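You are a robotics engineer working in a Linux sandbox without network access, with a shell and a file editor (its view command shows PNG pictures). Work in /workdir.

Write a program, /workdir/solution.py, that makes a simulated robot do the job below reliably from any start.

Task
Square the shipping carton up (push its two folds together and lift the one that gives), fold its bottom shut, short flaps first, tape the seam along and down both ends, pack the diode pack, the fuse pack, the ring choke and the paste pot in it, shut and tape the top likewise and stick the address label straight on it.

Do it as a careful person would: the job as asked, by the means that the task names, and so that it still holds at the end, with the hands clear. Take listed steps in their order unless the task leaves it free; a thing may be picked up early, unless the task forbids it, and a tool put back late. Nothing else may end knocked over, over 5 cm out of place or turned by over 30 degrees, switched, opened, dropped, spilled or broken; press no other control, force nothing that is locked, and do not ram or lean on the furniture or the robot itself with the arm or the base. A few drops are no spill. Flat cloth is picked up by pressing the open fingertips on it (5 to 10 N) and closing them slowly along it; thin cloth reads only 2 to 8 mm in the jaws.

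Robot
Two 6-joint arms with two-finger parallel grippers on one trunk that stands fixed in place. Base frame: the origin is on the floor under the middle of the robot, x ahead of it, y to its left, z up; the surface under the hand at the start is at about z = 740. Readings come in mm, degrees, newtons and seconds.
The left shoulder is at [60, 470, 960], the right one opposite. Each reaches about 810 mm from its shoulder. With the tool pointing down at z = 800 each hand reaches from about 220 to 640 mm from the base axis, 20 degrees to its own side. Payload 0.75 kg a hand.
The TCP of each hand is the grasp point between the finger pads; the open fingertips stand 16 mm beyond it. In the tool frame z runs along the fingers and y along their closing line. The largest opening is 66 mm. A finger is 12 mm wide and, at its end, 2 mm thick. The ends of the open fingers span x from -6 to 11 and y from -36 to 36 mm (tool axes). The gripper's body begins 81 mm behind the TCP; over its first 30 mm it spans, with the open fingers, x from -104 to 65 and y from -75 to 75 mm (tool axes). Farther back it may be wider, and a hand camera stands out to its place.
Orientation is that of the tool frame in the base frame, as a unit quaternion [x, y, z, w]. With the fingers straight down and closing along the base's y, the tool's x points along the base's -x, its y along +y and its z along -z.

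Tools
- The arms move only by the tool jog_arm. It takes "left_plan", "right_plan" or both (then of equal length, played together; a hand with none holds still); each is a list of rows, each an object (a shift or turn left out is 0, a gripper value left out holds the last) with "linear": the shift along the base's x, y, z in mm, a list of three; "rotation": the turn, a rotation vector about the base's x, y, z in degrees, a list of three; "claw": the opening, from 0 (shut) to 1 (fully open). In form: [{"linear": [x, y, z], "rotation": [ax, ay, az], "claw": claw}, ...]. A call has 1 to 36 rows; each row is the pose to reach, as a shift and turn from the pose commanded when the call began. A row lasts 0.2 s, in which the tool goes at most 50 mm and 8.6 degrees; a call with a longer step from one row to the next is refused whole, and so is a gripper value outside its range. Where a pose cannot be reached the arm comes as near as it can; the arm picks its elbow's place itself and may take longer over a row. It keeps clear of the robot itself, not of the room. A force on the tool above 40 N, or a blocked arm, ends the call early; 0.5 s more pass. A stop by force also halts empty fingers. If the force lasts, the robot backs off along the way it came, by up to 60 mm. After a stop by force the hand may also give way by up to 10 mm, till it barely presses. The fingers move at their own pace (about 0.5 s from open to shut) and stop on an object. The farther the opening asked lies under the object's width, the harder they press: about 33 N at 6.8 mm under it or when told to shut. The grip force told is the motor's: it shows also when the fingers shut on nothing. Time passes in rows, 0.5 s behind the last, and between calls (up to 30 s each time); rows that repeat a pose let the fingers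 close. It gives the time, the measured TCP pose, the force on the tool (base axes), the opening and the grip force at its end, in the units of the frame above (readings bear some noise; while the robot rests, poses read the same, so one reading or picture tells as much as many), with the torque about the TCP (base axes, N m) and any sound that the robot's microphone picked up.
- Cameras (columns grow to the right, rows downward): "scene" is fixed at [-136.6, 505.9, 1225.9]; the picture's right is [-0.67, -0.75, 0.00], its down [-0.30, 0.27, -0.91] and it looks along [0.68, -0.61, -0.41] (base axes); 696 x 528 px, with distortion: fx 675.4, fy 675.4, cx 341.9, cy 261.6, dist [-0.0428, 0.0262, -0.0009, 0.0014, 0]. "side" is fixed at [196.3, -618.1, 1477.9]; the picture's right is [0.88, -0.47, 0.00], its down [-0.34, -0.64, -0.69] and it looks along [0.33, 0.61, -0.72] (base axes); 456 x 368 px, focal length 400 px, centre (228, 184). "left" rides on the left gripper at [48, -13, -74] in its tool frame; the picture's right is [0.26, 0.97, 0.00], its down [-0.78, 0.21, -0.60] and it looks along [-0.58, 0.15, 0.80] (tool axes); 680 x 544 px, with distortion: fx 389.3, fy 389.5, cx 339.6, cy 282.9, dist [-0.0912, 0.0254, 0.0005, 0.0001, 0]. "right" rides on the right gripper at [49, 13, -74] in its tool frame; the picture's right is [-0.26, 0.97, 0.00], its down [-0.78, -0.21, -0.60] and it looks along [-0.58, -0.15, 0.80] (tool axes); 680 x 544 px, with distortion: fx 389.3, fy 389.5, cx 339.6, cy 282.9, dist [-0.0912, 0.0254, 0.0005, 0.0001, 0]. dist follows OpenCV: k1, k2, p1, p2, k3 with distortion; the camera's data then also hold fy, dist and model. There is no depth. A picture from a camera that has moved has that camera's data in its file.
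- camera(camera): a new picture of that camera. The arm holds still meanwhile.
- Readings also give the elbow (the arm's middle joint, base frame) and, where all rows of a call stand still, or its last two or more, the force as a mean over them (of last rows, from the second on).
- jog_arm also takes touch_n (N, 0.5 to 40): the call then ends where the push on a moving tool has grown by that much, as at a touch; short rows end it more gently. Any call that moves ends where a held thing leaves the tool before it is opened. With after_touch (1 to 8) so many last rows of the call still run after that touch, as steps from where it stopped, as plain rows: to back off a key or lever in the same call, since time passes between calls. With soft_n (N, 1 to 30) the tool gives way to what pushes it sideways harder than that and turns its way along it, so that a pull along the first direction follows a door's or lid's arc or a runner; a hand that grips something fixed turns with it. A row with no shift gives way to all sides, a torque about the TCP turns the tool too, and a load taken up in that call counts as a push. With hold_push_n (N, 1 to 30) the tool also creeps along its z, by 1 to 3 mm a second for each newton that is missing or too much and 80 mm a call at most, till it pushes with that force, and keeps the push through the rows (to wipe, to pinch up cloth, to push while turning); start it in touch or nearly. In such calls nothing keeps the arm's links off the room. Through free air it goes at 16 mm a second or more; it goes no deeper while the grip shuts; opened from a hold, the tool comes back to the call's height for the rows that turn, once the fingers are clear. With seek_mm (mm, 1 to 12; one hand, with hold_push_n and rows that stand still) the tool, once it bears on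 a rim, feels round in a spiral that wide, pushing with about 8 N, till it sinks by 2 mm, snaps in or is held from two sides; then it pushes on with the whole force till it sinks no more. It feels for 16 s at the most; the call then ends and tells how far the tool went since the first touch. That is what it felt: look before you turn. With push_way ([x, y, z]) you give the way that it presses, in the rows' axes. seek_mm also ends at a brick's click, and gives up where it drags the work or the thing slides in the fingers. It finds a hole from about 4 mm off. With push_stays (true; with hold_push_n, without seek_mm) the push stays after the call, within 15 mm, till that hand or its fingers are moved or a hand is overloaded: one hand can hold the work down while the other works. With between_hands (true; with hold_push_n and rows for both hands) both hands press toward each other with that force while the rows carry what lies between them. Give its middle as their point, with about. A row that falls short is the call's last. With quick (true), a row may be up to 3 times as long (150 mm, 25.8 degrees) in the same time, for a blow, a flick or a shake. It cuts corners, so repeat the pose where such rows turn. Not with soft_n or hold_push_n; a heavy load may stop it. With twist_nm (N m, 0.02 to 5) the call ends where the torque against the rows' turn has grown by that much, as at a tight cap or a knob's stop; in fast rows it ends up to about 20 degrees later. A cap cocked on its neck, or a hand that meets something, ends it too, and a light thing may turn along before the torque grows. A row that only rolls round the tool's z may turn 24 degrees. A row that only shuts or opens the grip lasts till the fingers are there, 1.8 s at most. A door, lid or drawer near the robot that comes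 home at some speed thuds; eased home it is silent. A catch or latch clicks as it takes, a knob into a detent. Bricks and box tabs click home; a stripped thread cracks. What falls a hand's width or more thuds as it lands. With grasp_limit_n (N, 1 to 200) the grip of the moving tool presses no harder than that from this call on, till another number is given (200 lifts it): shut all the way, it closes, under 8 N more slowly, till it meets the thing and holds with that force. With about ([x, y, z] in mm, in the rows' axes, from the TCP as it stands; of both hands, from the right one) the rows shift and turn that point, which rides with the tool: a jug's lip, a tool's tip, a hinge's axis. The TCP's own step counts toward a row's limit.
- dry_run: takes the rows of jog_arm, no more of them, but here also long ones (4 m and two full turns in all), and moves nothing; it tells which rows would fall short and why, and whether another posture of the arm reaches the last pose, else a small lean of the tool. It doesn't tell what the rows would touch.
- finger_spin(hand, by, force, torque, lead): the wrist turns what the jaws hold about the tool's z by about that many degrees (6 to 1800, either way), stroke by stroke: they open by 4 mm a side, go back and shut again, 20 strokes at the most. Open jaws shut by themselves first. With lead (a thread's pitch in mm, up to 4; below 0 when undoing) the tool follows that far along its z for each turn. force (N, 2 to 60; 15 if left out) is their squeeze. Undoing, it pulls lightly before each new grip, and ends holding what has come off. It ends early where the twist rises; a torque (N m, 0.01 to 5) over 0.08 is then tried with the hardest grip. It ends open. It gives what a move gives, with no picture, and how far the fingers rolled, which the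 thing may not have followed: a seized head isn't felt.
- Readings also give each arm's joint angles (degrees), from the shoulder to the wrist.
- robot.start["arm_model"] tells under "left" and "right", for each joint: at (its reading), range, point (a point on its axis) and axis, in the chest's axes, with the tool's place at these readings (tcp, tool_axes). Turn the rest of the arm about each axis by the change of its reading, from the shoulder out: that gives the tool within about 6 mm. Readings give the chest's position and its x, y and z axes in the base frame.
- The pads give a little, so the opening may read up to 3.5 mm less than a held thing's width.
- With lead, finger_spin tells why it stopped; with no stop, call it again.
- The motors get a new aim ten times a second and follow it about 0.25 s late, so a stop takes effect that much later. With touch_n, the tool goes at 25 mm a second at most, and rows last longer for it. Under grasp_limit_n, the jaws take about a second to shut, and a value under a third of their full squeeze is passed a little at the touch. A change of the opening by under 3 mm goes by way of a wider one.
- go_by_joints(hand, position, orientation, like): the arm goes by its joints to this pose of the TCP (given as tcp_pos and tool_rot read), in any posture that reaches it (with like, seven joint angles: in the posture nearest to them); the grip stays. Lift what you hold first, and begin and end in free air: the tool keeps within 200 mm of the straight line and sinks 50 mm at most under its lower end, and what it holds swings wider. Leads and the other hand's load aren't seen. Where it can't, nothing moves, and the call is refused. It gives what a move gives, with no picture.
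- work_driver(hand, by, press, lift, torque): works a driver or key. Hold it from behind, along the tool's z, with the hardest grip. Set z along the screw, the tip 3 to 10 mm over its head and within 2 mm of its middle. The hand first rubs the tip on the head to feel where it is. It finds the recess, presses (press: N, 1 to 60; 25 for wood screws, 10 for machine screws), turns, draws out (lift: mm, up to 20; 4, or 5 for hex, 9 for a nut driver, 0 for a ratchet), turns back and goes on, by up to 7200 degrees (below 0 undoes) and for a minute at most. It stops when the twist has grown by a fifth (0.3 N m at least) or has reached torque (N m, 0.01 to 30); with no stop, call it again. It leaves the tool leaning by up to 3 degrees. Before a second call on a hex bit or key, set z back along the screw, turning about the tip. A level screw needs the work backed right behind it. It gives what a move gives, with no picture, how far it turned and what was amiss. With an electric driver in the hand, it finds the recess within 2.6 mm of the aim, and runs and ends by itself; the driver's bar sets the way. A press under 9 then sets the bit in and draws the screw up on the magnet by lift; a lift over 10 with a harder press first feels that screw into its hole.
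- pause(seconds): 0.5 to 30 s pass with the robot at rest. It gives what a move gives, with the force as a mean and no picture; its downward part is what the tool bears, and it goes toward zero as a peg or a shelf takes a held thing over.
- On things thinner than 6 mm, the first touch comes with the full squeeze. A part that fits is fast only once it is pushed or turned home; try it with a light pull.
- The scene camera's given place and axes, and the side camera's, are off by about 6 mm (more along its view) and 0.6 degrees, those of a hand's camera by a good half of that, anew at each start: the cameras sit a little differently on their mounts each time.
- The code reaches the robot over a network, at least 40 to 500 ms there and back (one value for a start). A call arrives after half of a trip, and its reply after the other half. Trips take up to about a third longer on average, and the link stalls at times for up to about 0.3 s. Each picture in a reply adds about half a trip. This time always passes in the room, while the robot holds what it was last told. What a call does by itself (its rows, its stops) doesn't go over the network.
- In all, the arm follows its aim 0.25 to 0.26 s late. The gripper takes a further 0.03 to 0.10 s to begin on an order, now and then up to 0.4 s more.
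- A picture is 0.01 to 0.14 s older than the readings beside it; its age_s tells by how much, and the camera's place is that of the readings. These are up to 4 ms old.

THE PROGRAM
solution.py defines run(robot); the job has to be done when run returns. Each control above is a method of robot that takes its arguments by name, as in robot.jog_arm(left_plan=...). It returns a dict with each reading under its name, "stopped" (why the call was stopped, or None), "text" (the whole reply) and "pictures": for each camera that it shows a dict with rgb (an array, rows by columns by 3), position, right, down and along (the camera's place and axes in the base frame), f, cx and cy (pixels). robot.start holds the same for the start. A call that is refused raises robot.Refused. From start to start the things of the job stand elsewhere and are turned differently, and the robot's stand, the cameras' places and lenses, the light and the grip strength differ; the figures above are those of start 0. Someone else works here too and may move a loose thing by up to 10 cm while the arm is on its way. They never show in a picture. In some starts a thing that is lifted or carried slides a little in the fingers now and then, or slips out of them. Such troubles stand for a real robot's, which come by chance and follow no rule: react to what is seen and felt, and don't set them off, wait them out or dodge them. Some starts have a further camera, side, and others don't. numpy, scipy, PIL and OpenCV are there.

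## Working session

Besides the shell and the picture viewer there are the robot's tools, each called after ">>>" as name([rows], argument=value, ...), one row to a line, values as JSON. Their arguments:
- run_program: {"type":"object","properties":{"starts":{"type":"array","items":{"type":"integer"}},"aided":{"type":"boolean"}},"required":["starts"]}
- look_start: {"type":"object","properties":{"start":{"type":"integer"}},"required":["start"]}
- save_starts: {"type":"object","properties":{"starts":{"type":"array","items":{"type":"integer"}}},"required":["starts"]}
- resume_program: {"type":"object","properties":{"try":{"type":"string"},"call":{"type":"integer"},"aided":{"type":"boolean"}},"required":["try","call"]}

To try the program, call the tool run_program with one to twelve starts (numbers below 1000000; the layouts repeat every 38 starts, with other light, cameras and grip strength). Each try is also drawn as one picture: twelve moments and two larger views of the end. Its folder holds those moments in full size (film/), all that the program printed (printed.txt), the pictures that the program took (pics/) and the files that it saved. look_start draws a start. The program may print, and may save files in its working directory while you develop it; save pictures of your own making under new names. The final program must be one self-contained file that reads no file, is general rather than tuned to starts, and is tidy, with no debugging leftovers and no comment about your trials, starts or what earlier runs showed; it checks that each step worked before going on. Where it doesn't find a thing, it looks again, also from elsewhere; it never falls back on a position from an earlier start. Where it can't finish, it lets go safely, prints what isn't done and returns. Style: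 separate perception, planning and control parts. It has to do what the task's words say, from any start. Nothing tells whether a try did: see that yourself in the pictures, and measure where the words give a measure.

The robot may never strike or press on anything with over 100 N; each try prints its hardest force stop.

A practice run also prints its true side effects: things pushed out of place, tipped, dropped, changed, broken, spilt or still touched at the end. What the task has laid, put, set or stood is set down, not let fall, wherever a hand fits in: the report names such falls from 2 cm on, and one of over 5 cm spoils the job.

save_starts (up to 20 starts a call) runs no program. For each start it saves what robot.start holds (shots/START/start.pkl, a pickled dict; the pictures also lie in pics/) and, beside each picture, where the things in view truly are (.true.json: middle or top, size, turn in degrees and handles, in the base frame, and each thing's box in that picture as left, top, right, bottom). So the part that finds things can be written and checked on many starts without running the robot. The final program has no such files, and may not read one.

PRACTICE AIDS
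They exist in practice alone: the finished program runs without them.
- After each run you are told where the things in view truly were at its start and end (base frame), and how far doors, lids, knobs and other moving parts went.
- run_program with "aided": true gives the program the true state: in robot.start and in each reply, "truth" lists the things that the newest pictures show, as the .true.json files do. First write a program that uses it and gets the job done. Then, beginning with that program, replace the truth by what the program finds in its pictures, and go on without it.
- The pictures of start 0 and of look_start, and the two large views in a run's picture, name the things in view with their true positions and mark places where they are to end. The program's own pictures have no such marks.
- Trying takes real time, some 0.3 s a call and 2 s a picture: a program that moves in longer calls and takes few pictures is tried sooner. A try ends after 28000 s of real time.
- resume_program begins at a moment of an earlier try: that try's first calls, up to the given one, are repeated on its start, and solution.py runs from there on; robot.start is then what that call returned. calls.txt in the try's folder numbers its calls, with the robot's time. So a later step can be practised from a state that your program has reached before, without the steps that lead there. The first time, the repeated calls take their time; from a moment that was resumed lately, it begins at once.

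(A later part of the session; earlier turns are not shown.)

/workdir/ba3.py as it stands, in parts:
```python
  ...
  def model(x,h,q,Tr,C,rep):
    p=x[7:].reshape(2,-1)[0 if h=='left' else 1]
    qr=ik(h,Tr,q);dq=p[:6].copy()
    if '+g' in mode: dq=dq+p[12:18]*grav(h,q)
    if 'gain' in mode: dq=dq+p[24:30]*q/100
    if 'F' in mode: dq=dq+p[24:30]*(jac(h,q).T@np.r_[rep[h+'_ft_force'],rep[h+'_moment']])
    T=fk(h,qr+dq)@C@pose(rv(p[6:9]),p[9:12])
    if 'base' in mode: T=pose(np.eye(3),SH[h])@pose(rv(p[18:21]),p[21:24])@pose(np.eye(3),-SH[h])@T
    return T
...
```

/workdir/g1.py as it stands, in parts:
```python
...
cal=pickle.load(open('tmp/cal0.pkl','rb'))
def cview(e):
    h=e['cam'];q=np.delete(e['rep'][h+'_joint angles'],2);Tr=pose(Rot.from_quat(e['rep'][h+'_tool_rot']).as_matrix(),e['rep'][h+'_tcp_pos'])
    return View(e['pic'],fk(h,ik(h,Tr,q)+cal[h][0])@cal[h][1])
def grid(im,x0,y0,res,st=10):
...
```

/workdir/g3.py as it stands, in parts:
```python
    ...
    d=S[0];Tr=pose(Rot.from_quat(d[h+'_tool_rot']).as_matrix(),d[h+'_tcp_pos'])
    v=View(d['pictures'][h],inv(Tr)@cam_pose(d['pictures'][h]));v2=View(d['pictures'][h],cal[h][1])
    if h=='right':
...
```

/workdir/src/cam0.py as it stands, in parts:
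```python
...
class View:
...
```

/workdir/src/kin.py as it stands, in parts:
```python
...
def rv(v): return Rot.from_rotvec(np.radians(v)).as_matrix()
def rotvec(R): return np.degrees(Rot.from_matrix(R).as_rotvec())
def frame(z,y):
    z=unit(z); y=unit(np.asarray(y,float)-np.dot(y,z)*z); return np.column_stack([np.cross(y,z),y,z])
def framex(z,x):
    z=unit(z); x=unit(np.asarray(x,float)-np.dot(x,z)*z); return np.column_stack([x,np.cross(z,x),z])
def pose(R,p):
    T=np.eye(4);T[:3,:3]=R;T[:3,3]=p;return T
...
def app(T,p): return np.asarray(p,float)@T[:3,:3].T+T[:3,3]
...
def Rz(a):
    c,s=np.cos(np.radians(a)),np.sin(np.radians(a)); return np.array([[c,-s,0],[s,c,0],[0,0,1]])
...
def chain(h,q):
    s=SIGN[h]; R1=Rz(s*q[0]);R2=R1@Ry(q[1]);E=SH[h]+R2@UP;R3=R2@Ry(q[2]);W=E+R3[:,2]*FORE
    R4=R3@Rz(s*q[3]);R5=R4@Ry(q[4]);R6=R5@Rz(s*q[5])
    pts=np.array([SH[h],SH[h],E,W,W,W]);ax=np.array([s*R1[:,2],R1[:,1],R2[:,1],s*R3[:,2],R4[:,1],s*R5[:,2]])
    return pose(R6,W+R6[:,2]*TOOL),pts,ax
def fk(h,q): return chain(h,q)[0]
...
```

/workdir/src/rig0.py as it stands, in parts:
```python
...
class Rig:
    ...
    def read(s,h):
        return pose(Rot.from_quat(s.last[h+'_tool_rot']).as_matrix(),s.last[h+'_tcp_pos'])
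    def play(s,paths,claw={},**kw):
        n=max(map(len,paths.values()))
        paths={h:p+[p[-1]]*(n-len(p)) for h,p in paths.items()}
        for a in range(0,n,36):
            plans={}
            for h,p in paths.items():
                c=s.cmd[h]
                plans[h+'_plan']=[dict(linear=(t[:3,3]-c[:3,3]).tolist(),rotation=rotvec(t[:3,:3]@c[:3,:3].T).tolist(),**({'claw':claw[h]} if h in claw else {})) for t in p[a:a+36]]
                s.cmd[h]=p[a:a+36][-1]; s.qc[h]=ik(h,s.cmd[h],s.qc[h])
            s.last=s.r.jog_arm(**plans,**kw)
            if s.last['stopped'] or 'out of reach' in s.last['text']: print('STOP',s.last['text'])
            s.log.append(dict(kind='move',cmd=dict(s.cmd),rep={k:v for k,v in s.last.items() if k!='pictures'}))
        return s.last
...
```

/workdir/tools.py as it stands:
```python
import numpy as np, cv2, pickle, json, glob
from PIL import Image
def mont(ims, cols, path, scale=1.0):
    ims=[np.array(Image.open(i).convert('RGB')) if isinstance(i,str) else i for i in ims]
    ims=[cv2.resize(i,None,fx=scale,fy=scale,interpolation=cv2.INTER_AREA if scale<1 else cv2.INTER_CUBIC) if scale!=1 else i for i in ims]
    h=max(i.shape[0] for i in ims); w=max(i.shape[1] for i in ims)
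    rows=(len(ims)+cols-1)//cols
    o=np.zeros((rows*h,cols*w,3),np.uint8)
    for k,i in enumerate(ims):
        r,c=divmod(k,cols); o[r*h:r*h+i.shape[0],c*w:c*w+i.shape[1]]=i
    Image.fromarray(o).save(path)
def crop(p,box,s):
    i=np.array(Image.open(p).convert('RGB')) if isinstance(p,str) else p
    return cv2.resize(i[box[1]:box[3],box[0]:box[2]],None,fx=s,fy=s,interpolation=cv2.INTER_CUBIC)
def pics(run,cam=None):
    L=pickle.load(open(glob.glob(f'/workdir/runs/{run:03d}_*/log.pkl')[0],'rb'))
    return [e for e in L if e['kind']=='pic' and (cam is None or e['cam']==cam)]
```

```bash
cd /workdir
cat > src/rig1.py <<'E'
from cam0 import *
import sys
HANDS=('left','right')
SAG=np.array([0,.13,.12,.7,.3,0]);LAG=np.array([.12,.7,.42,.15,.2,.1])
def grav(h,q):
    T,P,A=chain(h,q)
    pts=[(P[1]+P[2])/2,(P[2]+P[3])/2,P[3]+T[:3,2]*70];t=np.zeros(6)
    for p,mm,n in zip(pts,(.8,.9,.8),(2,3,6)):
        t[:n]+=np.einsum('ij,ij->i',A[:n],np.cross(p-P[:n],[0,0,-9.81e-3*mm]))
    return t
def lerp(A,B,s): return pose(rv(s*rotvec(B[:3,:3]@A[:3,:3].T))@A[:3,:3],A[:3,3]+s*(B[:3,3]-A[:3,3]))
def dist(A,B): return np.linalg.norm(A[:3,3]-B[:3,3]),np.linalg.norm(rotvec(A[:3,:3].T@B[:3,:3]))
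def sh(T,d): return pose(T[:3,:3],T[:3,3]+np.asarray(d,float))
def tip(R,p,o=(2.7,0,16)): return pose(R,np.asarray(p,float)-R@np.asarray(o,float))
class Arm:
    def __init__(s,h,rep,cal):
        s.h=h;s.off,s.cam=cal;s.update(rep);s.slack=np.zeros(6);s.qd=s.q.copy();s.cmd=fk(h,s.q-SAG*grav(h,s.q));s.claw=None
    def update(s,rep):
        h=s.h;q=np.delete(np.array(rep[h+'_joint angles']),2)
        T=pose(Rot.from_quat(rep[h+'_tool_rot']).as_matrix(),rep[h+'_tcp_pos'])
        s.q=q;s.gap=rep[h+'_finger_gap'];s.F=np.array(rep[h+'_ft_force']);s.M=np.array(rep[h+'_moment']);s.grip=rep[h+'_grip_force']
    @property
    def T(s): return fk(s.h,s.q+s.off)
    @property
    def goal(s): return fk(s.h,s.qd+s.off)
    def ik(s,T,near=None):
        q=ik(s.h,T,(s.qd if near is None else near)+s.off)
        if q is None: raise RuntimeError(f'no ik {s.h} {T[:3,3]} {T[:3,2]}')
        return q-s.off
    def aim(s,q,slack): return fk(s.h,q-SAG*grav(s.h,q)+LAG*slack)
    def observe(s,g): s.cmd=lerp(s.cmd,s.aim(s.q,s.slack),g)
class Rig:
    def __init__(s,robot,cal,state=None):
        s.r=robot;s.last=robot.start;s.cal=cal;s.log=[];s.n=0
        s.a={h:Arm(h,robot.start,cal[h]) for h in HANDS}
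        if state:
            S=pickle.load(open(state[0],'rb'));s.n=state[1];s.a=S[state[1]]
        s.L,s.R=s.a['left'],s.a['right'];s.states={};s.out=open('out.txt','w')
    def say(s,*a): print(s.n,*a,file=s.out,flush=True)
    def took(s,rep):
        s.n+=1
        if 't' in rep:
            s.last=rep
            for a in s.a.values(): a.update(rep)
        s.states[s.n]=pickle.loads(pickle.dumps(s.a))
    def play(s,qs,claw={},**kw):
        n=max(map(len,qs.values()));rows={}
        for h,p in qs.items():
            a=s.a[h];q0=a.qd;sl=a.slack;rows[h]=[]
            for q in p+[p[-1]]*(n-len(p)):
                sl=np.clip(sl+(q-q0)/.12,-1,1);q0=q;rows[h].append((q,sl,a.aim(q,sl)))
        for k in range(0,n,36):
            plans={}
            for h,rw in rows.items():
                a=s.a[h];c=a.cmd
                plans[h+'_plan']=[dict(linear=(t[:3,3]-c[:3,3]).tolist(),rotation=rotvec(t[:3,:3]@c[:3,:3].T).tolist(),**({'claw':claw[h]} if h in claw else {})) for _,_,t in rw[k:k+36]]
                a.qd,a.slack,a.cmd=rw[k:k+36][-1]
            rep=s.r.jog_arm(**plans,**kw);s.took(rep)
            extra=[l for l in rep['text'].split('\n') if not l.startswith(('t:','left_','right_','chest','left joints','right joints'))]
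            if extra: s.say('!!',extra)
            if rep['stopped'] or 'out of reach' in rep['text']:
                for h in rows: a=s.a[h];a.qd=a.q.copy();a.slack=a.slack*0;a.observe(1)
                s.states[s.n]=pickle.loads(pickle.dumps(s.a))
                return False
        return True
    def path(s,step=25,turn=6,hold=0,claw={},opts={},**tg):
        tg={h:(t if isinstance(t,list) else [t]) for h,t in tg.items()};m=max(map(len,tg.values()))
        tg={h:[s.a[h].goal]+t+[t[-1]]*(m-len(t)) for h,t in tg.items()};qs={h:[s.a[h].qd] for h in tg}
        for k in range(m):
            n=max(max(int(np.ceil(d/step)),int(np.ceil(r/turn)),1) for d,r in(dist(t[k],t[k+1]) for t in tg.values()))
            for h,t in tg.items():
                for i in range(1,n+1): qs[h].append(s.a[h].ik(lerp(t[k],t[k+1],i/n),qs[h][-1]))
        return s.play({h:q[1:]+[q[-1]]*hold for h,q in qs.items()},claw,**opts)
    def jmove(s,hold=0,claw={},step=32,**tg):
        qs={}
        for h,T in tg.items():
            a=s.a[h];q0=a.qd;q1=a.ik(T) if T.ndim==2 else T
            for n in range(1,100):
                p=[q0+(q1-q0)*k/n for k in range(n+1)];P=[fk(h,q) for q in p]
                if all(dist(x,y)[0]<step and dist(x,y)[1]<6.5 for x,y in zip(P,P[1:])) and np.abs(q1-q0).max()/n<10: break
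            qs[h]=p[1:]+[p[-1]]*hold
        ok=s.play(qs,claw)
        for h in tg: s.a[h].observe(.4)
        return ok
    def settle(s,*hs,tol=1.5,n=4):
        for k in range(n):
            bad=[h for h in hs if dist(s.a[h].T,s.a[h].goal)[0]>tol or dist(s.a[h].T,s.a[h].goal)[1]>.8]
            if not bad: break
            qs={}
            for h in bad:
                a=s.a[h];a.observe(1);qs[h]=[a.qd]*2;a.qd=a.q.copy()
            s.play(qs)
        s.say('settle',k,[np.round(dist(s.a[h].T,s.a[h].goal),1) for h in hs])
    def rep(s,tag,*hs):
        s.say(tag,*[f'| {h[0]} p{s.a[h].T[:3,3]} e{(s.a[h].T-s.a[h].goal)[:3,3]} F{s.a[h].F} M{s.a[h].M.round(2).tolist()} gap{s.a[h].gap}' for h in hs or HANDS])
    def pic(s,c,tag=''):
        r=s.r.camera(camera=c);s.took(r)
        T=s.a[c].T@s.a[c].cam if c in HANDS else s.cal[c]
        s.log.append(dict(kind='pic',cam=c,pic=r['pictures'][c],truth=r.get('truth'),T=T,n=s.n,tag=tag,tools={h:s.a[h].T for h in HANDS}))
        if r.get('truth'):
            s.truth={t['name'].replace('shipping carton','c'):t for t in r['truth']}
            s.say('pic',c,tag,' '.join(f"{''.join(w[0] for w in k.split()[1:])}={t['now']}" for k,t in sorted(s.truth.items()) if 'now' in t),*[f"{k}{t['centre']} y{t['yaw']} t{t['tilt']}" for k,t in s.truth.items() if k in('c','red tape gun')])
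        return View(r['pictures'][c],T)
    def save(s):
        pickle.dump(s.log,open('log.pkl','wb'));pickle.dump(s.states,open('states.pkl','wb'))
def session(fn,state=None):
    import glob,traceback
    def run(robot):
        g=Rig(robot,pickle.load(open('/workdir/tmp/cal0.pkl','rb')),state and(glob.glob(f'/workdir/runs/{state[0]:03d}_*/states.pkl')[0],state[1]))
        try: fn(g)
        except Exception: g.say(traceback.format_exc())
        g.save()
    return run
E
cat > show.py <<'E'
import sys,os
from tools import *
d=sorted(glob.glob('/workdir/runs/*'))[-1] if len(sys.argv)<2 or sys.argv[1]=='-' else glob.glob(f'/workdir/runs/{int(sys.argv[1]):03d}_*')[0]
print(d);print(open(d+'/out.txt').read())
L=[e for e in pickle.load(open(d+'/log.pkl','rb')) if e['kind']=='pic']
sc=float(sys.argv[2]) if len(sys.argv)>2 else .7
ims=[]
for e in L:
    i=cv2.resize(e['pic']['rgb'],(int(696*sc),int(544*sc)),interpolation=cv2.INTER_AREA);cv2.putText(i,f"{e['n']} {e['tag']}",(4,16),0,.55,(255,255,0),2);ims.append(i)
if ims: mont(ims,max(1,int(2000/(696*sc))),'/workdir/tmp/a.png')
E
cat > solution.py <<'E'
import sys; sys.path.insert(0,'/workdir/src')
from rig1 import *
def job(g):
    C=pose(Rz(-80),[478,-99,742]);u,w,z=C[:3,:3].T
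    def lean(a,s): return frame(s*np.sin(np.radians(a))*u-np.cos(np.radians(a))*z,-s*w*-1)
    RL=frame(u*.5-z*.866,w);RR=frame(-u*.5-z*.866,-w)
    g.say(RL,RR)
    P=lambda a,c:app(C,[a,0,c])
    g.jmove(left=tip(RL,P(-112,150)),right=tip(RR,P(250,150)))
    g.path(left=tip(RL,P(-112,20)),right=tip(RR,P(250,20)));g.settle('left','right');g.rep('above')
    for k in (10,4,0,-4):
        g.path(left=tip(RL,P(-112,k)),right=tip(RR,P(250,k)),step=3);g.rep(k)
    g.pic('left');g.pic('right')
    g.path(left=tip(RL,P(-103,0)),right=tip(RR,P(238,2)),step=3);g.rep('in')
    g.path(right=tip(RR,P(230,2)),step=3);g.rep('in');g.pic('scene')
    for a in (8,20,45,70,90,110):
        g.path(right=tip(RR,P(98+131*np.cos(np.radians(a)),2+131*np.sin(np.radians(a)))),step=5);g.rep(a);g.pic('scene',a)
    g.path(right=sh(g.R.goal,u*120+z*20),step=10);g.pic('scene','free');g.pic('side')
run=session(job)
E
```

```text
(no output)
```

>>> run_program(starts=[0], aided=true)

```text
start 0: the program ran to its end; ended at 35 s after 26 calls; force stops 0; side effects: parcel left is still touched; picture: runs/006_start0/film.png
truly, at the start (base frame, mm): shipping carton middle [476.0, -103.0, 742.0], turned -80.0 degrees; diode pack middle [593.0, 246.0, 759.0], turned -83.0 degrees; shipping carton inside top [437.0, -110.0, 813.0], turned -80.0 degrees; fuse pack middle [604.0, 150.0, 760.0], turned -83.0 degrees; ring choke middle [517.0, 240.0, 756.0], turned -83.0 degrees; paste pot middle [528.0, 146.0, 760.0], turned -83.0 degrees; address label middle [344.0, 214.0, 815.0], turned -93.0 degrees; label feeder middle [370.0, 213.0, 777.0], turned -93.0 degrees; shipping carton left bottom flap middle [395.0, -87.0, 748.0], turned to 0.0 degrees (shut 90.0, open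 0.0); shipping carton front bottom flap middle [396.0, -117.0, 742.0], turned to 0.0 degrees (shut 90.0, open 0.0); shipping carton left wall middle [471.0, -74.0, 748.0], turned to 2.0 degrees (shut 90.0, open 0.0); shipping carton back bottom flap middle [419.0, -255.0, 751.0], turned to 0.0 degrees (shut 90.0, open 0.0); goods tray middle [560.0, 200.0, 746.0], turned -83.0 degrees; shipping carton left top flap middle [548.0, -61.0, 748.0], turned to 0.0 degrees (shut 90.0, open 0.0); shipping carton right bottom flap middle [428.0, -284.0, 744.0], turned to -0.0 degrees (shut 90.0, open 0.0); shipping carton back wall middle [499.0, -241.0, 751.0], turned to 178.0 degrees (shut 90.0, open 0.0)
truly, at the end (base frame, mm): shipping carton middle [476.0, -107.0, 742.0], turned -81.0 degrees; diode pack middle [593.0, 246.0, 759.0], turned -83.0 degrees; shipping carton inside top [437.0, -113.0, 813.0], turned -81.0 degrees; fuse pack middle [604.0, 150.0, 760.0], turned -83.0 degrees; ring choke middle [517.0, 240.0, 756.0], turned -83.0 degrees; paste pot middle [528.0, 146.0, 760.0], turned -83.0 degrees; address label middle [344.0, 214.0, 815.0], turned -93.0 degrees; shipping carton left wall middle [471.0, -77.0, 748.0], turned to 2.0 degrees (shut 90.0, open 0.0); shipping carton left top flap middle [548.0, -64.0, 748.0], turned to 0.0 degrees (shut 90.0, open 0.0); shipping carton left bottom flap middle [395.0, -89.0, 748.0], turned to 0.0 degrees (shut 90.0, open 0.0); shipping carton front top flap middle [556.0, -94.0, 742.0], turned to 0.0 degrees (shut 90.0, open 0.0); shipping carton front bottom flap middle [396.0, -120.0, 742.0], turned to 0.1 degrees (shut 90.0, open 0.0); shipping carton back wall middle [499.0, -245.0, 751.0], turned to 178.0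 degrees (shut 90.0, open 0.0); shipping carton back top flap middle [579.0, -232.0, 751.0], turned to 0.0 degrees (shut 90.0, open 0.0); shipping carton right bottom flap middle [427.0, -287.0, 744.0], turned to -0.0 degrees (shut 90.0, open 0.0); shipping carton back bottom flap middle [418.0, -258.0, 751.0], turned to 0.0 degrees (shut 90.0, open 0.0)
truly, parts that move: shipping carton left bottom flap turns from 90 (shut) to 0 (open) degrees: 0 at the start, 0 to 0 on the way, 0 at the end; shipping carton front bottom flap turns from 90 (shut) to 0 (open) degrees: 0 at the start, 0 to 0.1 on the way, 0.1 at the end; shipping carton left wall turns from 90 (shut) to 0 (open) degrees: 2 at the start, 2 to 2 on the way, 2 at the end; shipping carton back bottom flap turns from 90 (shut) to 0 (open) degrees: 0 at the start, 0 to 0 on the way, 0 at the end; shipping carton left top flap turns from 90 (shut) to 0 (open) degrees: 0 at the start, 0 to 0 on the way, 0 at the end; shipping carton right bottom flap turns from 90 (shut) to 0 (open) degrees: -0 at the start, -0 to -0 on the way, -0 at the end; shipping carton back wall turns from 90 (shut) to 0 (open) degrees: 178 at the start, 178 to 178 on the way, 178 at the end; shipping carton back top flap turns from 90 (shut) to 0 (open) degrees: 0 at the start, 0 to 0 on the way, 0 at the end
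```

```bash
cd /workdir; python3 show.py
```

```text
/workdir/runs/006_start0
0 [[-0.2  1.   0.1]
 [ 0.9  0.2 -0.5]
 [-0.5 -0.  -0.9]] [[ 0.2 -1.  -0.1]
 [-0.9 -0.2  0.5]
 [-0.5 -0.  -0.9]]
2 settle 0 [array([1.2, 0.3]), array([1.3, 0.3])]
2 above | l p[456.6  17.4 777.5] e[-1.   0.5  0.3] F[ 1.1 -1.7  3.6] M[0.15, 0.14, -0.12] gap65.9 | r p[ 522.2 -350.9  775.9] e[-0.2 -0.1 -1.3] F[0.8 0.  2.6] M[-0.01, 0.21, 0.16] gap66.2
3 10 | l p[455.8  18.3 765.4] e[-1.7  1.4 -1.9] F[-7.9  8.9  4.2] M[0.1, 0.23, -0.15] gap65.9 | r p[ 519.8 -345.5  768. ] e[-2.6  5.2  0.8] F[-7.9  1.7  7.5] M[-0.14, 0.36, 0.07] gap66.2
4 4 | l p[457.4  17.7 762.6] e[-0.2  0.8  1.4] F[-8.   7.7  4. ] M[0.04, 0.19, -0.06] gap65.9 | r p[ 522.3 -345.7  766.8] e[-0.1  5.1  5.6] F[-10.6   0.1  11.7] M[-0.26, 0.4, -0.07] gap66.2
5 0 | l p[459.4  16.  759.9] e[ 1.8 -0.9  2.7] F[-7.6  8.1  5.8] M[0.15, 0.21, -0.18] gap65.9 | r p[ 525.  -346.2  766.3] e[2.6 4.5 9.1] F[-9.  -0.6 15.8] M[-0.54, 0.57, -0.1] gap66.2
6 -4 | l p[459.2  15.2 759.8] e[ 1.7 -1.7  6.6] F[-8.3  9.3 10.3] M[0.17, 0.44, -0.31] gap65.9 | r p[ 526.6 -346.3  766.6] e[ 4.2  4.4 13.4] F[-8.6 -1.1 22.3] M[-0.81, 0.75, -0.14] gap66.2
7 pic left  btf=0.0 bw=178.0 fbf=0.0 ftf=0.0 lbf=0.0 ltf=0.0 lw=2.0 rbf=-0.0 c[476.0, -103.0, 742.0] y-80.0 t0 red tape gun[467.0, -464.0, 772.0] y12.0 t9
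8 pic right  btf=0.0 bw=178.0 ftf=0.0 lbf=0.0 ltf=0.0 lw=2.0 rbf=-0.0 rtf=-0.0 c[476.0, -103.0, 742.0] y-80.0 t0 red tape gun[467.0, -464.0, 772.0] y12.0 t9
9 in | l p[463.8  12.1 760.7] e[4.7 4.1 3.5] F[-9.6 11.4  5.6] M[-0.16, -0.07, 0.07] gap65.9 | r p[ 525.  -342.7  766.4] e[ 4.7 -3.7  7.2] F[ 5.4 -2.5  1.8] M[0.09, 0.35, 0.08] gap66.1
10 in | l p[462.8  11.6 760.5] e[3.6 3.6 3.3] F[-9.  10.   5.5] M[-0.16, -0.01, 0.04] gap65.9 | r p[ 525.7 -343.   766.6] e[  6.7 -11.9   7.4] F[ 9.3 -4.3  3.3] M[-0.04, 0.48, 0.24] gap66.2
11 pic scene  btf=0.0 bw=178.0 ftf=0.0 lbf=0.0 ltf=0.0 lw=2.0 rbf=-0.0 rtf=-0.0 c[477.0, -105.0, 742.0] y-80.0 t0 red tape gun[467.0, -464.0, 772.0] y12.0 t9
12 8 | l p[462.9  11.5 760. ] e[3.8 3.5 2.8] F[-7.7 10.1  5.6] M[-0.02, 0.01, -0.03] gap65.9 | r p[ 515.7 -327.9  773.6] e[-2.8  0.9 -3.8] F[ 8.5  1.  -6.7] M[-0.11, -0.28, -0.07] gap66.2
13 pic scene 8 bbf=0.0 btf=0.0 bw=178.0 lbf=0.0 ltf=0.0 lw=2.0 rbf=-0.0 rtf=-0.0 c[476.0, -105.0, 742.0] y-81.0 t0 red tape gun[468.0, -468.0, 769.0] y12.0 t0
14 20 | l p[462.9  11.5 760. ] e[3.8 3.5 2.8] F[-7.1  8.   5.3] M[0.01, 0.05, -0.02] gap65.9 | r p[ 514.8 -322.   799.5] e[-2.5  0.3 -4.5] F[ 6.1  1.  -7.3] M[0.0, -0.26, -0.14] gap66.2
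15 pic scene 20 bbf=0.0 btf=0.0 bw=178.0 lbf=0.0 ltf=0.0 lw=2.0 rbf=-0.0 rtf=-0.0 c[476.0, -106.0, 742.0] y-81.0 t0 red tape gun[468.0, -468.0, 769.0] y12.0 t0
16 45 | l p[463.4  11.1 760.6] e[4.2 3.1 3.4] F[-5.3  7.5  5.5] M[-0.01, 0.04, -0.06] gap65.9 | r p[ 512.8 -293.5  849.2] e[ 0.7 -1.2 -2.6] F[ 1.1  0.4 -5.5] M[0.02, -0.23, -0.18] gap66.2
17 pic scene 45 bbf=0.0 btf=0.0 bw=178.0 ftf=0.0 lbf=0.0 ltf=0.0 lw=2.0 rbf=-0.0 rtf=-0.0 c[476.0, -106.0, 742.0] y-81.0 t0
18 70 | l p[463.5  10.9 760.1] e[4.4 2.9 2.9] F[-4.6  7.9  5.2] M[0.02, 0.06, -0.05] gap65.9 | r p[ 504.4 -245.3  879.5] e[ 0.6 -0.1 -2.8] F[ 1.   0.4 -6.5] M[0.07, -0.27, -0.17] gap66.2
19 pic scene 70 bbf=0.0 btf=0.0 bw=178.0 fbf=0.1 ftf=0.0 lbf=0.0 ltf=0.0 lw=2.0 rtf=-0.0 c[476.0, -106.0, 742.0] y-81.0 t0
20 90 | l p[462.7  10.2 760.1] e[3.6 2.2 2.9] F[-3.6  6.4  5.1] M[0.01, 0.05, -0.06] gap65.9 | r p[ 497.1 -201.4  889.4] e[ 1.1 -0.3 -0.8] F[-8.8 -3.9  0.8] M[0.09, 0.11, 0.02] gap66.2
21 pic scene 90 bbf=0.0 btf=0.0 bw=178.0 fbf=0.1 ftf=0.0 lbf=0.0 ltf=0.0 lw=2.0 rtf=-0.0 c[476.0, -106.0, 742.0] y-81.0 t0
22 110 | l p[463.2   9.8 760.7] e[4.  1.8 3.5] F[-2.6  4.9  4.3] M[0.03, 0.06, -0.06] gap65.9 | r p[ 489.4 -157.3  881.9] e[ 1.2 -0.3 -0.4] F[-6.9 -4.1  2.1] M[-0.09, 0.22, 0.13] gap66.2
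23 pic scene 110 bbf=0.0 btf=0.0 bw=178.0 fbf=0.1 ftf=0.0 lbf=0.0 ltf=0.0 lw=2.0 rtf=-0.0 c[476.0, -107.0, 742.0] y-81.0 t0
25 pic scene free btf=0.0 bw=178.0 fbf=0.1 ftf=0.0 lbf=0.0 ltf=0.0 lw=2.0 rbf=-0.0 rtf=-0.0 c[476.0, -107.0, 742.0] y-81.0 t0
26 pic side  bbf=0.0 btf=0.0 bw=178.0 fbf=0.1 ftf=0.0 lbf=0.0 ltf=0.0 lw=2.0 rbf=-0.0 rtf=-0.0 c[476.0, -107.0, 742.0] y-81.0 t0
```

View /workdir/tmp/a.png

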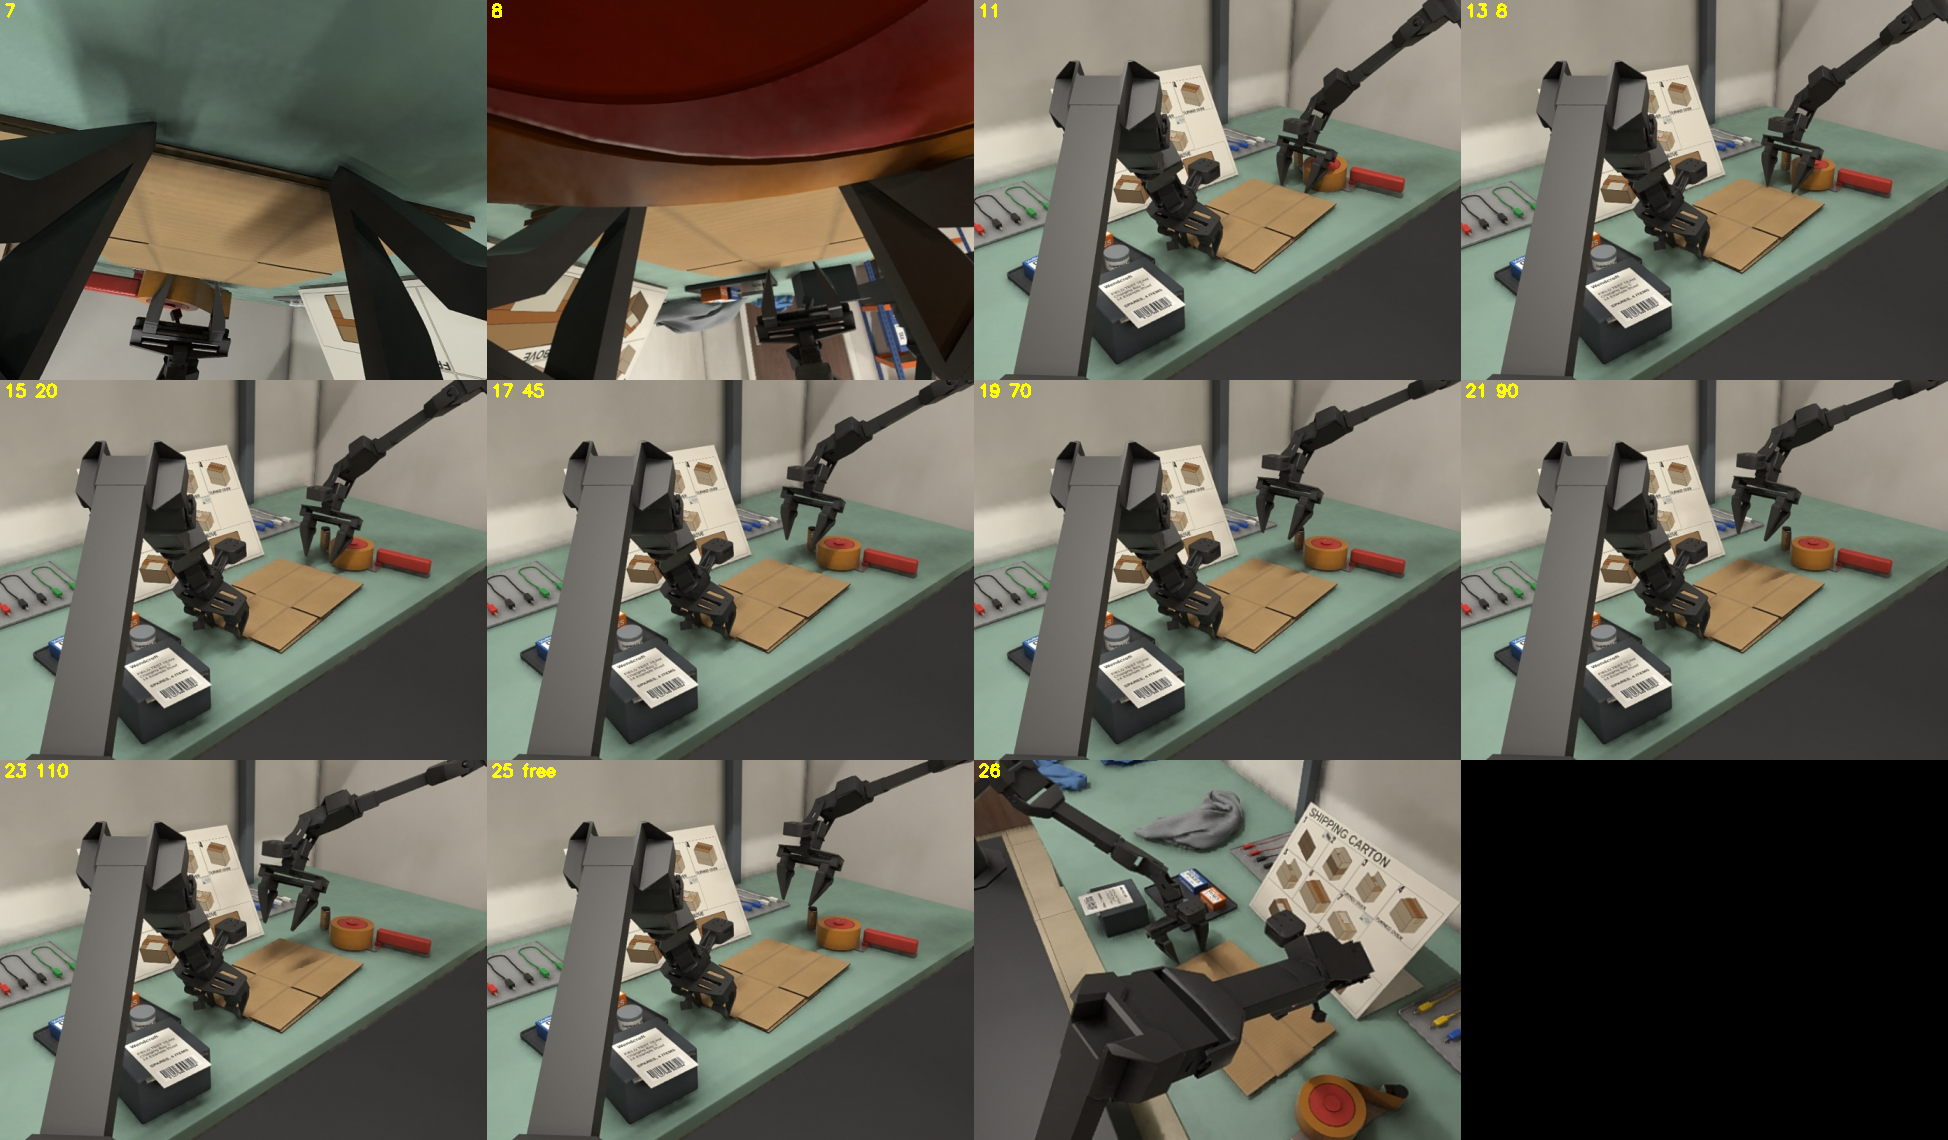

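```bash
cd /workdir; cat > solution.py <<'E'
import sys; sys.path.insert(0,'/workdir/src')
from rig1 import *
def job(g):
    C=pose(Rz(-80),[478,-99,742]);u,w,z=C[:3,:3].T
    sn=lambda a:np.sin(np.radians(a));cs=lambda a:np.cos(np.radians(a))
    RL=frame(u*.5-z*.866,w);RR=lambda a:frame(-u*sn(a)-z*cs(a),-w)
    P=lambda a,c:app(C,[a,0,c])
    g.jmove(left=tip(RL,P(-116,150)),right=tip(RR(8),P(255,150)))
    g.path(left=tip(RL,P(-116,20)),right=tip(RR(8),P(255,20)));g.settle('left','right');g.rep('above')
    g.path(left=tip(RL,P(-116,2)),right=tip(RR(8),P(255,2)),step=3);g.rep('down')
    g.path(left=tip(RL,P(-107,1)),right=tip(RR(8),P(243,2)),step=3);g.rep('in');g.pic('right')
    g.path(right=tip(RR(8),P(232,2)),step=3);g.rep('in');g.pic('scene')
    for a in (8,20,45,70,90,110):
        g.path(right=tip(RR(8+a*.3),P(98+133*cs(a),2+133*sn(a))),step=5);g.rep(a);g.pic('scene',a)
    g.path(right=sh(g.R.goal,u*120+z*20),step=10);g.pic('scene','free');g.pic('side')
run=session(job)
E
```

```text
(no output)
```

>>> run_program(starts=[0], aided=true)

```text
start 0: the program ran to its end; ended at 33 s after 22 calls; force stops 0; side effects: none; picture: runs/007_start0/film.png
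truly, at the start (base frame, mm): shipping carton middle [476.0, -103.0, 742.0], turned -80.0 degrees; diode pack middle [593.0, 246.0, 759.0], turned -83.0 degrees; shipping carton inside top [437.0, -110.0, 813.0], turned -80.0 degrees; fuse pack middle [604.0, 150.0, 760.0], turned -83.0 degrees; ring choke middle [517.0, 240.0, 756.0], turned -83.0 degrees; paste pot middle [528.0, 146.0, 760.0], turned -83.0 degrees; address label middle [344.0, 214.0, 815.0], turned -93.0 degrees; label feeder middle [370.0, 213.0, 777.0], turned -93.0 degrees; shipping carton left bottom flap middle [395.0, -87.0, 748.0], turned to 0.0 degrees (shut 90.0, open 0.0); shipping carton front bottom flap middle [396.0, -117.0, 742.0], turned to 0.0 degrees (shut 90.0, open 0.0); shipping carton left wall middle [471.0, -74.0, 748.0], turned to 2.0 degrees (shut 90.0, open 0.0); shipping carton back bottom flap middle [419.0, -255.0, 751.0], turned to 0.0 degrees (shut 90.0, open 0.0); goods tray middle [560.0, 200.0, 746.0], turned -83.0 degrees; shipping carton left top flap middle [548.0, -61.0, 748.0], turned to 0.0 degrees (shut 90.0, open 0.0); shipping carton right bottom flap middle [428.0, -284.0, 744.0], turned to -0.0 degrees (shut 90.0, open 0.0); shipping carton back wall middle [499.0, -241.0, 751.0], turned to 178.0 degrees (shut 90.0, open 0.0)
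truly, at the end (base frame, mm): shipping carton middle [521.0, -42.0, 742.0], turned -87.0 degrees; diode pack middle [593.0, 246.0, 759.0], turned -83.0 degrees; shipping carton inside top [482.0, -44.0, 814.0], turned -87.0 degrees; fuse pack middle [604.0, 150.0, 760.0], turned -83.0 degrees; ring choke middle [517.0, 240.0, 756.0], turned -83.0 degrees; paste pot middle [528.0, 146.0, 760.0], turned -83.0 degrees; address label middle [344.0, 214.0, 815.0], turned -93.0 degrees; shipping carton left wall middle [519.0, -12.0, 748.0], turned to 2.0 degrees (shut 90.0, open 0.0); shipping carton left top flap middle [597.0, -7.0, 748.0], turned to 0.1 degrees (shut 90.0, open 0.0); goods tray middle [560.0, 200.0, 746.0], turned -83.0 degrees; shipping carton left bottom flap middle [442.0, -16.0, 748.0], turned to 0.1 degrees (shut 90.0, open 0.0); shipping carton front top flap middle [602.0, -37.0, 742.0], turned to -0.0 degrees (shut 90.0, open 0.0); shipping carton front bottom flap middle [440.0, -47.0, 742.0], turned to -0.0 degrees (shut 90.0, open 0.0); red tape gun middle [466.0, -466.0, 769.0], turned 15.0 degrees; label feeder middle [370.0, 213.0, 777.0], turned -93.0 degrees; shipping carton right wall middle [531.0, -212.0, 744.0], turned to 2.0 degrees (shut 90.0, open 0.0)
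truly, parts that move: shipping carton left bottom flap turns from 90 (shut) to 0 (open) degrees: 0 at the start, 0 to 0.1 on the way, 0.1 at the end; shipping carton front bottom flap turns from 90 (shut) to 0 (open) degrees: 0 at the start, 0 to 0 on the way, -0 at the end; shipping carton left wall turns from 90 (shut) to 0 (open) degrees: 2 at the start, 2 to 2 on the way, 2 at the end; shipping carton back bottom flap turns from 90 (shut) to 0 (open) degrees: 0 at the start, 0 to 0 on the way, 0 at the end; shipping carton left top flap turns from 90 (shut) to 0 (open) degrees: 0 at the start, 0 to 0.1 on the way, 0.1 at the end; shipping carton right bottom flap turns from 90 (shut) to 0 (open) degrees: -0 at the start, -0 to -0 on the way, -0 at the end; shipping carton back wall turns from 90 (shut) to 0 (open) degrees: 178 at the start, 178 to 178 on the way, 178 at the end; shipping carton back top flap turns from 90 (shut) to 0 (open) degrees: 0 at the start, 0 to 0 on the way, 0 at the end
```

```bash
cd /workdir; python3 show.py - .55
```

```text
/workdir/runs/007_start0
2 settle 0 [array([0.9, 0.2]), array([1.3, 0.3])]
2 above | l p[456.5  21.5 776.6] e[-0.3  0.6 -0.6] F[ 1.2 -1.7  3.6] M[0.14, 0.14, -0.12] gap65.9 | r p[ 521.8 -350.2  777.1] e[-0.4 -0.5 -1.2] F[0.7 0.3 2.7] M[-0.12, 0.22, 0.06] gap66.2
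3 down | l p[457.5  21.3 760.3] e[0.6 0.5 1.1] F[-8.6  9.6  6.4] M[0.19, 0.12, -0.12] gap65.8 | r p[ 521.6 -350.5  760. ] e[-0.6 -0.8 -0.2] F[0.8 0.2 3.8] M[-0.1, 0.24, 0.08] gap66.2
4 in | l p[462.4  14.8 760.4] e[4.  2.9 2.2] F[-9.8  9.3  4.6] M[-0.14, -0.13, 0.12] gap65.9 | r p[ 518.  -338.1  758.5] e[-2.1 -0.2 -1.7] F[-8.2 -2.7  2.8] M[-0.08, 0.08, 0.06] gap66.2
5 pic right  bbf=0.0 bw=178.0 lbf=0.0 ltf=0.0 lw=2.0 rbf=-0.0 rtf=-0.0 rw=2.0 c[476.0, -103.0, 742.0] y-80.0 t0 red tape gun[466.0, -466.0, 769.0] y15.0 t0
6 in | l p[463.3  14.3 760.8] e[4.9 2.3 2.6] F[-8.6  9.9  5.5] M[-0.02, -0.16, 0.15] gap65.9 | r p[ 522.  -337.1  759.1] e[  3.8 -10.1  -1.2] F[-9.8 -6.3  2.6] M[0.08, -0.1, 0.03] gap66.2
7 pic scene  bbf=0.0 bw=178.0 lbf=0.0 ltf=0.0 lw=2.0 rbf=-0.0 rtf=-0.0 rw=2.0 c[477.0, -102.0, 742.0] y-80.0 t0 red tape gun[466.0, -466.0, 769.0] y15.0 t0
8 8 | l p[464.3  16.  759.7] e[5.9 4.1 1.5] F[-8.4  9.7  6.3] M[-0.11, -0.03, 0.07] gap65.9 | r p[ 522.3 -334.9  776.4] e[ 4.4 -9.5 -2.3] F[ 5.2 -3.6 -6.2] M[-0.08, -0.32, 0.14] gap66.2
9 pic scene 8 bbf=0.0 bw=178.0 lbf=0.0 ltf=0.0 lw=2.0 rbf=-0.0 rtf=-0.0 rw=2.0 c[478.0, -101.0, 747.0] y-80.0 t3 red tape gun[466.0, -466.0, 769.0] y15.0 t0
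10 20 | l p[464.8  15.8 760.2] e[6.4 3.8 2. ] F[-7.3  8.9  5. ] M[-0.07, 0.02, 0.0] gap65.9 | r p[ 521.5 -332.1  803.5] e[  4.6 -12.3  -2.2] F[ 1.8 -3.3 -6.2] M[-0.14, -0.34, 0.16] gap66.2
11 pic scene 20 bbf=0.0 bw=178.0 lbf=0.0 ltf=0.0 lw=2.0 rbf=-0.0 rtf=-0.0 rw=2.0 c[478.0, -100.0, 755.0] y-80.0 t8 red tape gun[466.0, -466.0, 769.0] y15.0 t0
12 45 | l p[471.6  22.3 760.1] e[13.2 10.4  1.9] F[-2.5  9.   6.9] M[-0.04, 0.21, -0.21] gap65.9 | r p[ 522.1 -317.9  854.8] e[ 10.2 -26.4   0.9] F[ 2.7 -8.7 -3. ] M[-0.19, -0.3, 0.26] gap66.2
13 pic scene 45 bbf=0.0 bw=178.0 ftf=0.0 lbf=0.0 ltf=0.0 lw=2.0 rbf=-0.0 rtf=-0.0 rw=2.0 c[480.0, -92.0, 770.0] y-80.0 t17
14 70 | l p[483.1  33.4 761.2] e[24.7 21.5  3. ] F[-1.8 13.  10.6] M[0.0, 0.48, -0.44] gap65.9 | r p[ 527.8 -296.9  890. ] e[ 24.  -51.2   5.7] F[  1.7 -17.4   2.4] M[-0.33, -0.17, 0.5] gap66.2
15 pic scene 70 bbf=0.0 bw=178.0 ftf=0.0 lbf=0.0 ltf=0.0 lw=2.0 rbf=-0.0 rtf=-0.0 rw=2.0 c[488.0, -78.0, 781.0] y-80.0 t23
16 !! ['stops so far: 1', 'stopped in row 7 (right hand): the arm was blocked (hand on something outside); the commanded pose is now the measured one']
16 90 | l p[495.2  47.5 760.6] e[36.8 35.5  2.4] F[1.2 0.3 0.7] M[0.06, 0.11, -0.06] gap65.9 | r p[ 531.4 -285.4  892.5] e[0. 0. 0.] F[-2.6  0.1 -1. ] M[0.08, -0.25, -0.16] gap66.2
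17 pic scene 90 bbf=0.0 bw=178.0 ftf=0.0 lbf=0.0 ltf=0.0 lw=2.0 rbf=-0.0 rtf=-0.0 rw=2.0 c[497.0, -67.0, 781.0] y-81.0 t23
18 !! ['stops so far: 2', 'stopped in row 23 (right hand): the arm was blocked (hand on something outside); the commanded pose is now the measured one']
18 110 | l p[528.7  85.5 762. ] e[70.2 73.6  3.7] F[ 1.4 -0.4  0.6] M[0.04, 0.0, -0.06] gap65.9 | r p[ 531.3 -254.7  884. ] e[0. 0. 0.] F[-2.7 -0.9 -0.7] M[0.05, -0.19, -0.21] gap66.2
19 pic scene 110 bw=178.0 ftf=0.0 lbf=0.0 ltf=0.0 lw=2.0 rbf=-0.0 rtf=-0.0 rw=2.0 c[521.0, -34.0, 779.0] y-87.0 t22
20 !! ['stops so far: 2']
21 pic scene free fbf=-0.0 ftf=-0.0 lbf=0.1 ltf=0.1 lw=2.0 rw=2.0 c[521.0, -42.0, 742.0] y-87.0 t0 red tape gun[466.0, -466.0, 769.0] y15.0 t0
22 pic side  fbf=-0.0 ftf=-0.0 lbf=0.1 ltf=0.1 lw=2.0 rw=2.0 c[521.0, -42.0, 742.0] y-87.0 t0 red tape gun[466.0, -466.0, 769.0] y15.0 t0
```

View /workdir/tmp/a.png

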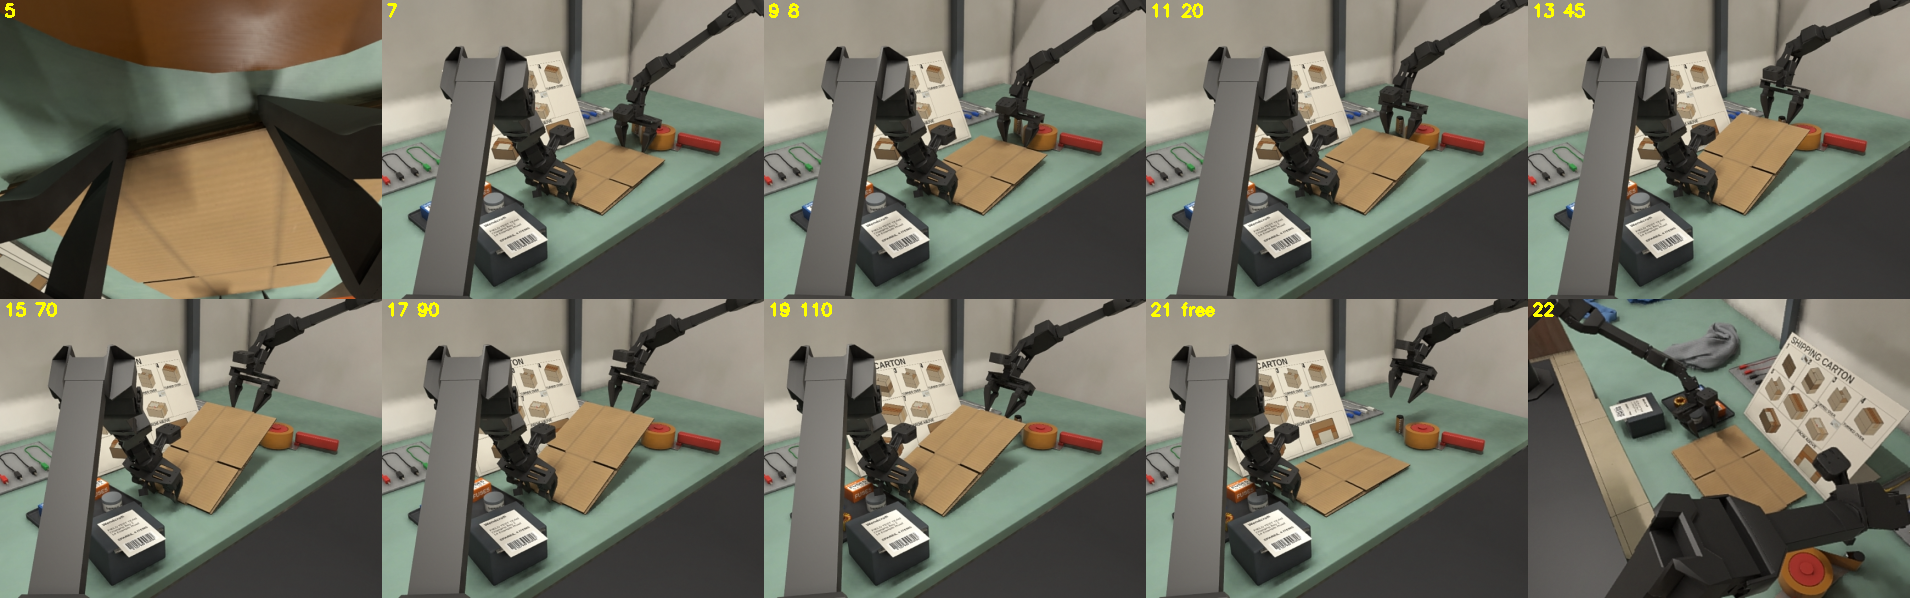

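```bash
cd /workdir
cat > solution.py <<'E'
import sys; sys.path.insert(0,'/workdir/src')
from rig1 import *
def job(g):
    C=pose(Rz(-80),[478,-99,742]);u,w,z=C[:3,:3].T
    sn=lambda a:np.sin(np.radians(a));cs=lambda a:np.cos(np.radians(a))
    P=lambda a,b,c:app(C,[a,b,c])
    R=framex(w*sn(30)-z*cs(30),-z)
    g.jmove(left=tip(R,P(-100,-105,150)),right=tip(R,P(235,-105,150)))
    g.path(left=tip(R,P(-100,-105,16)),right=tip(R,P(235,-105,16)));g.settle('left','right');g.rep('above')
    g.pic('left');g.pic('right')
    g.path(left=tip(R,P(-100,-30,16)),right=tip(R,P(235,-30,16)));g.pic('left');g.pic('right')
run=session(job)
E
```

```text
(no output)
```

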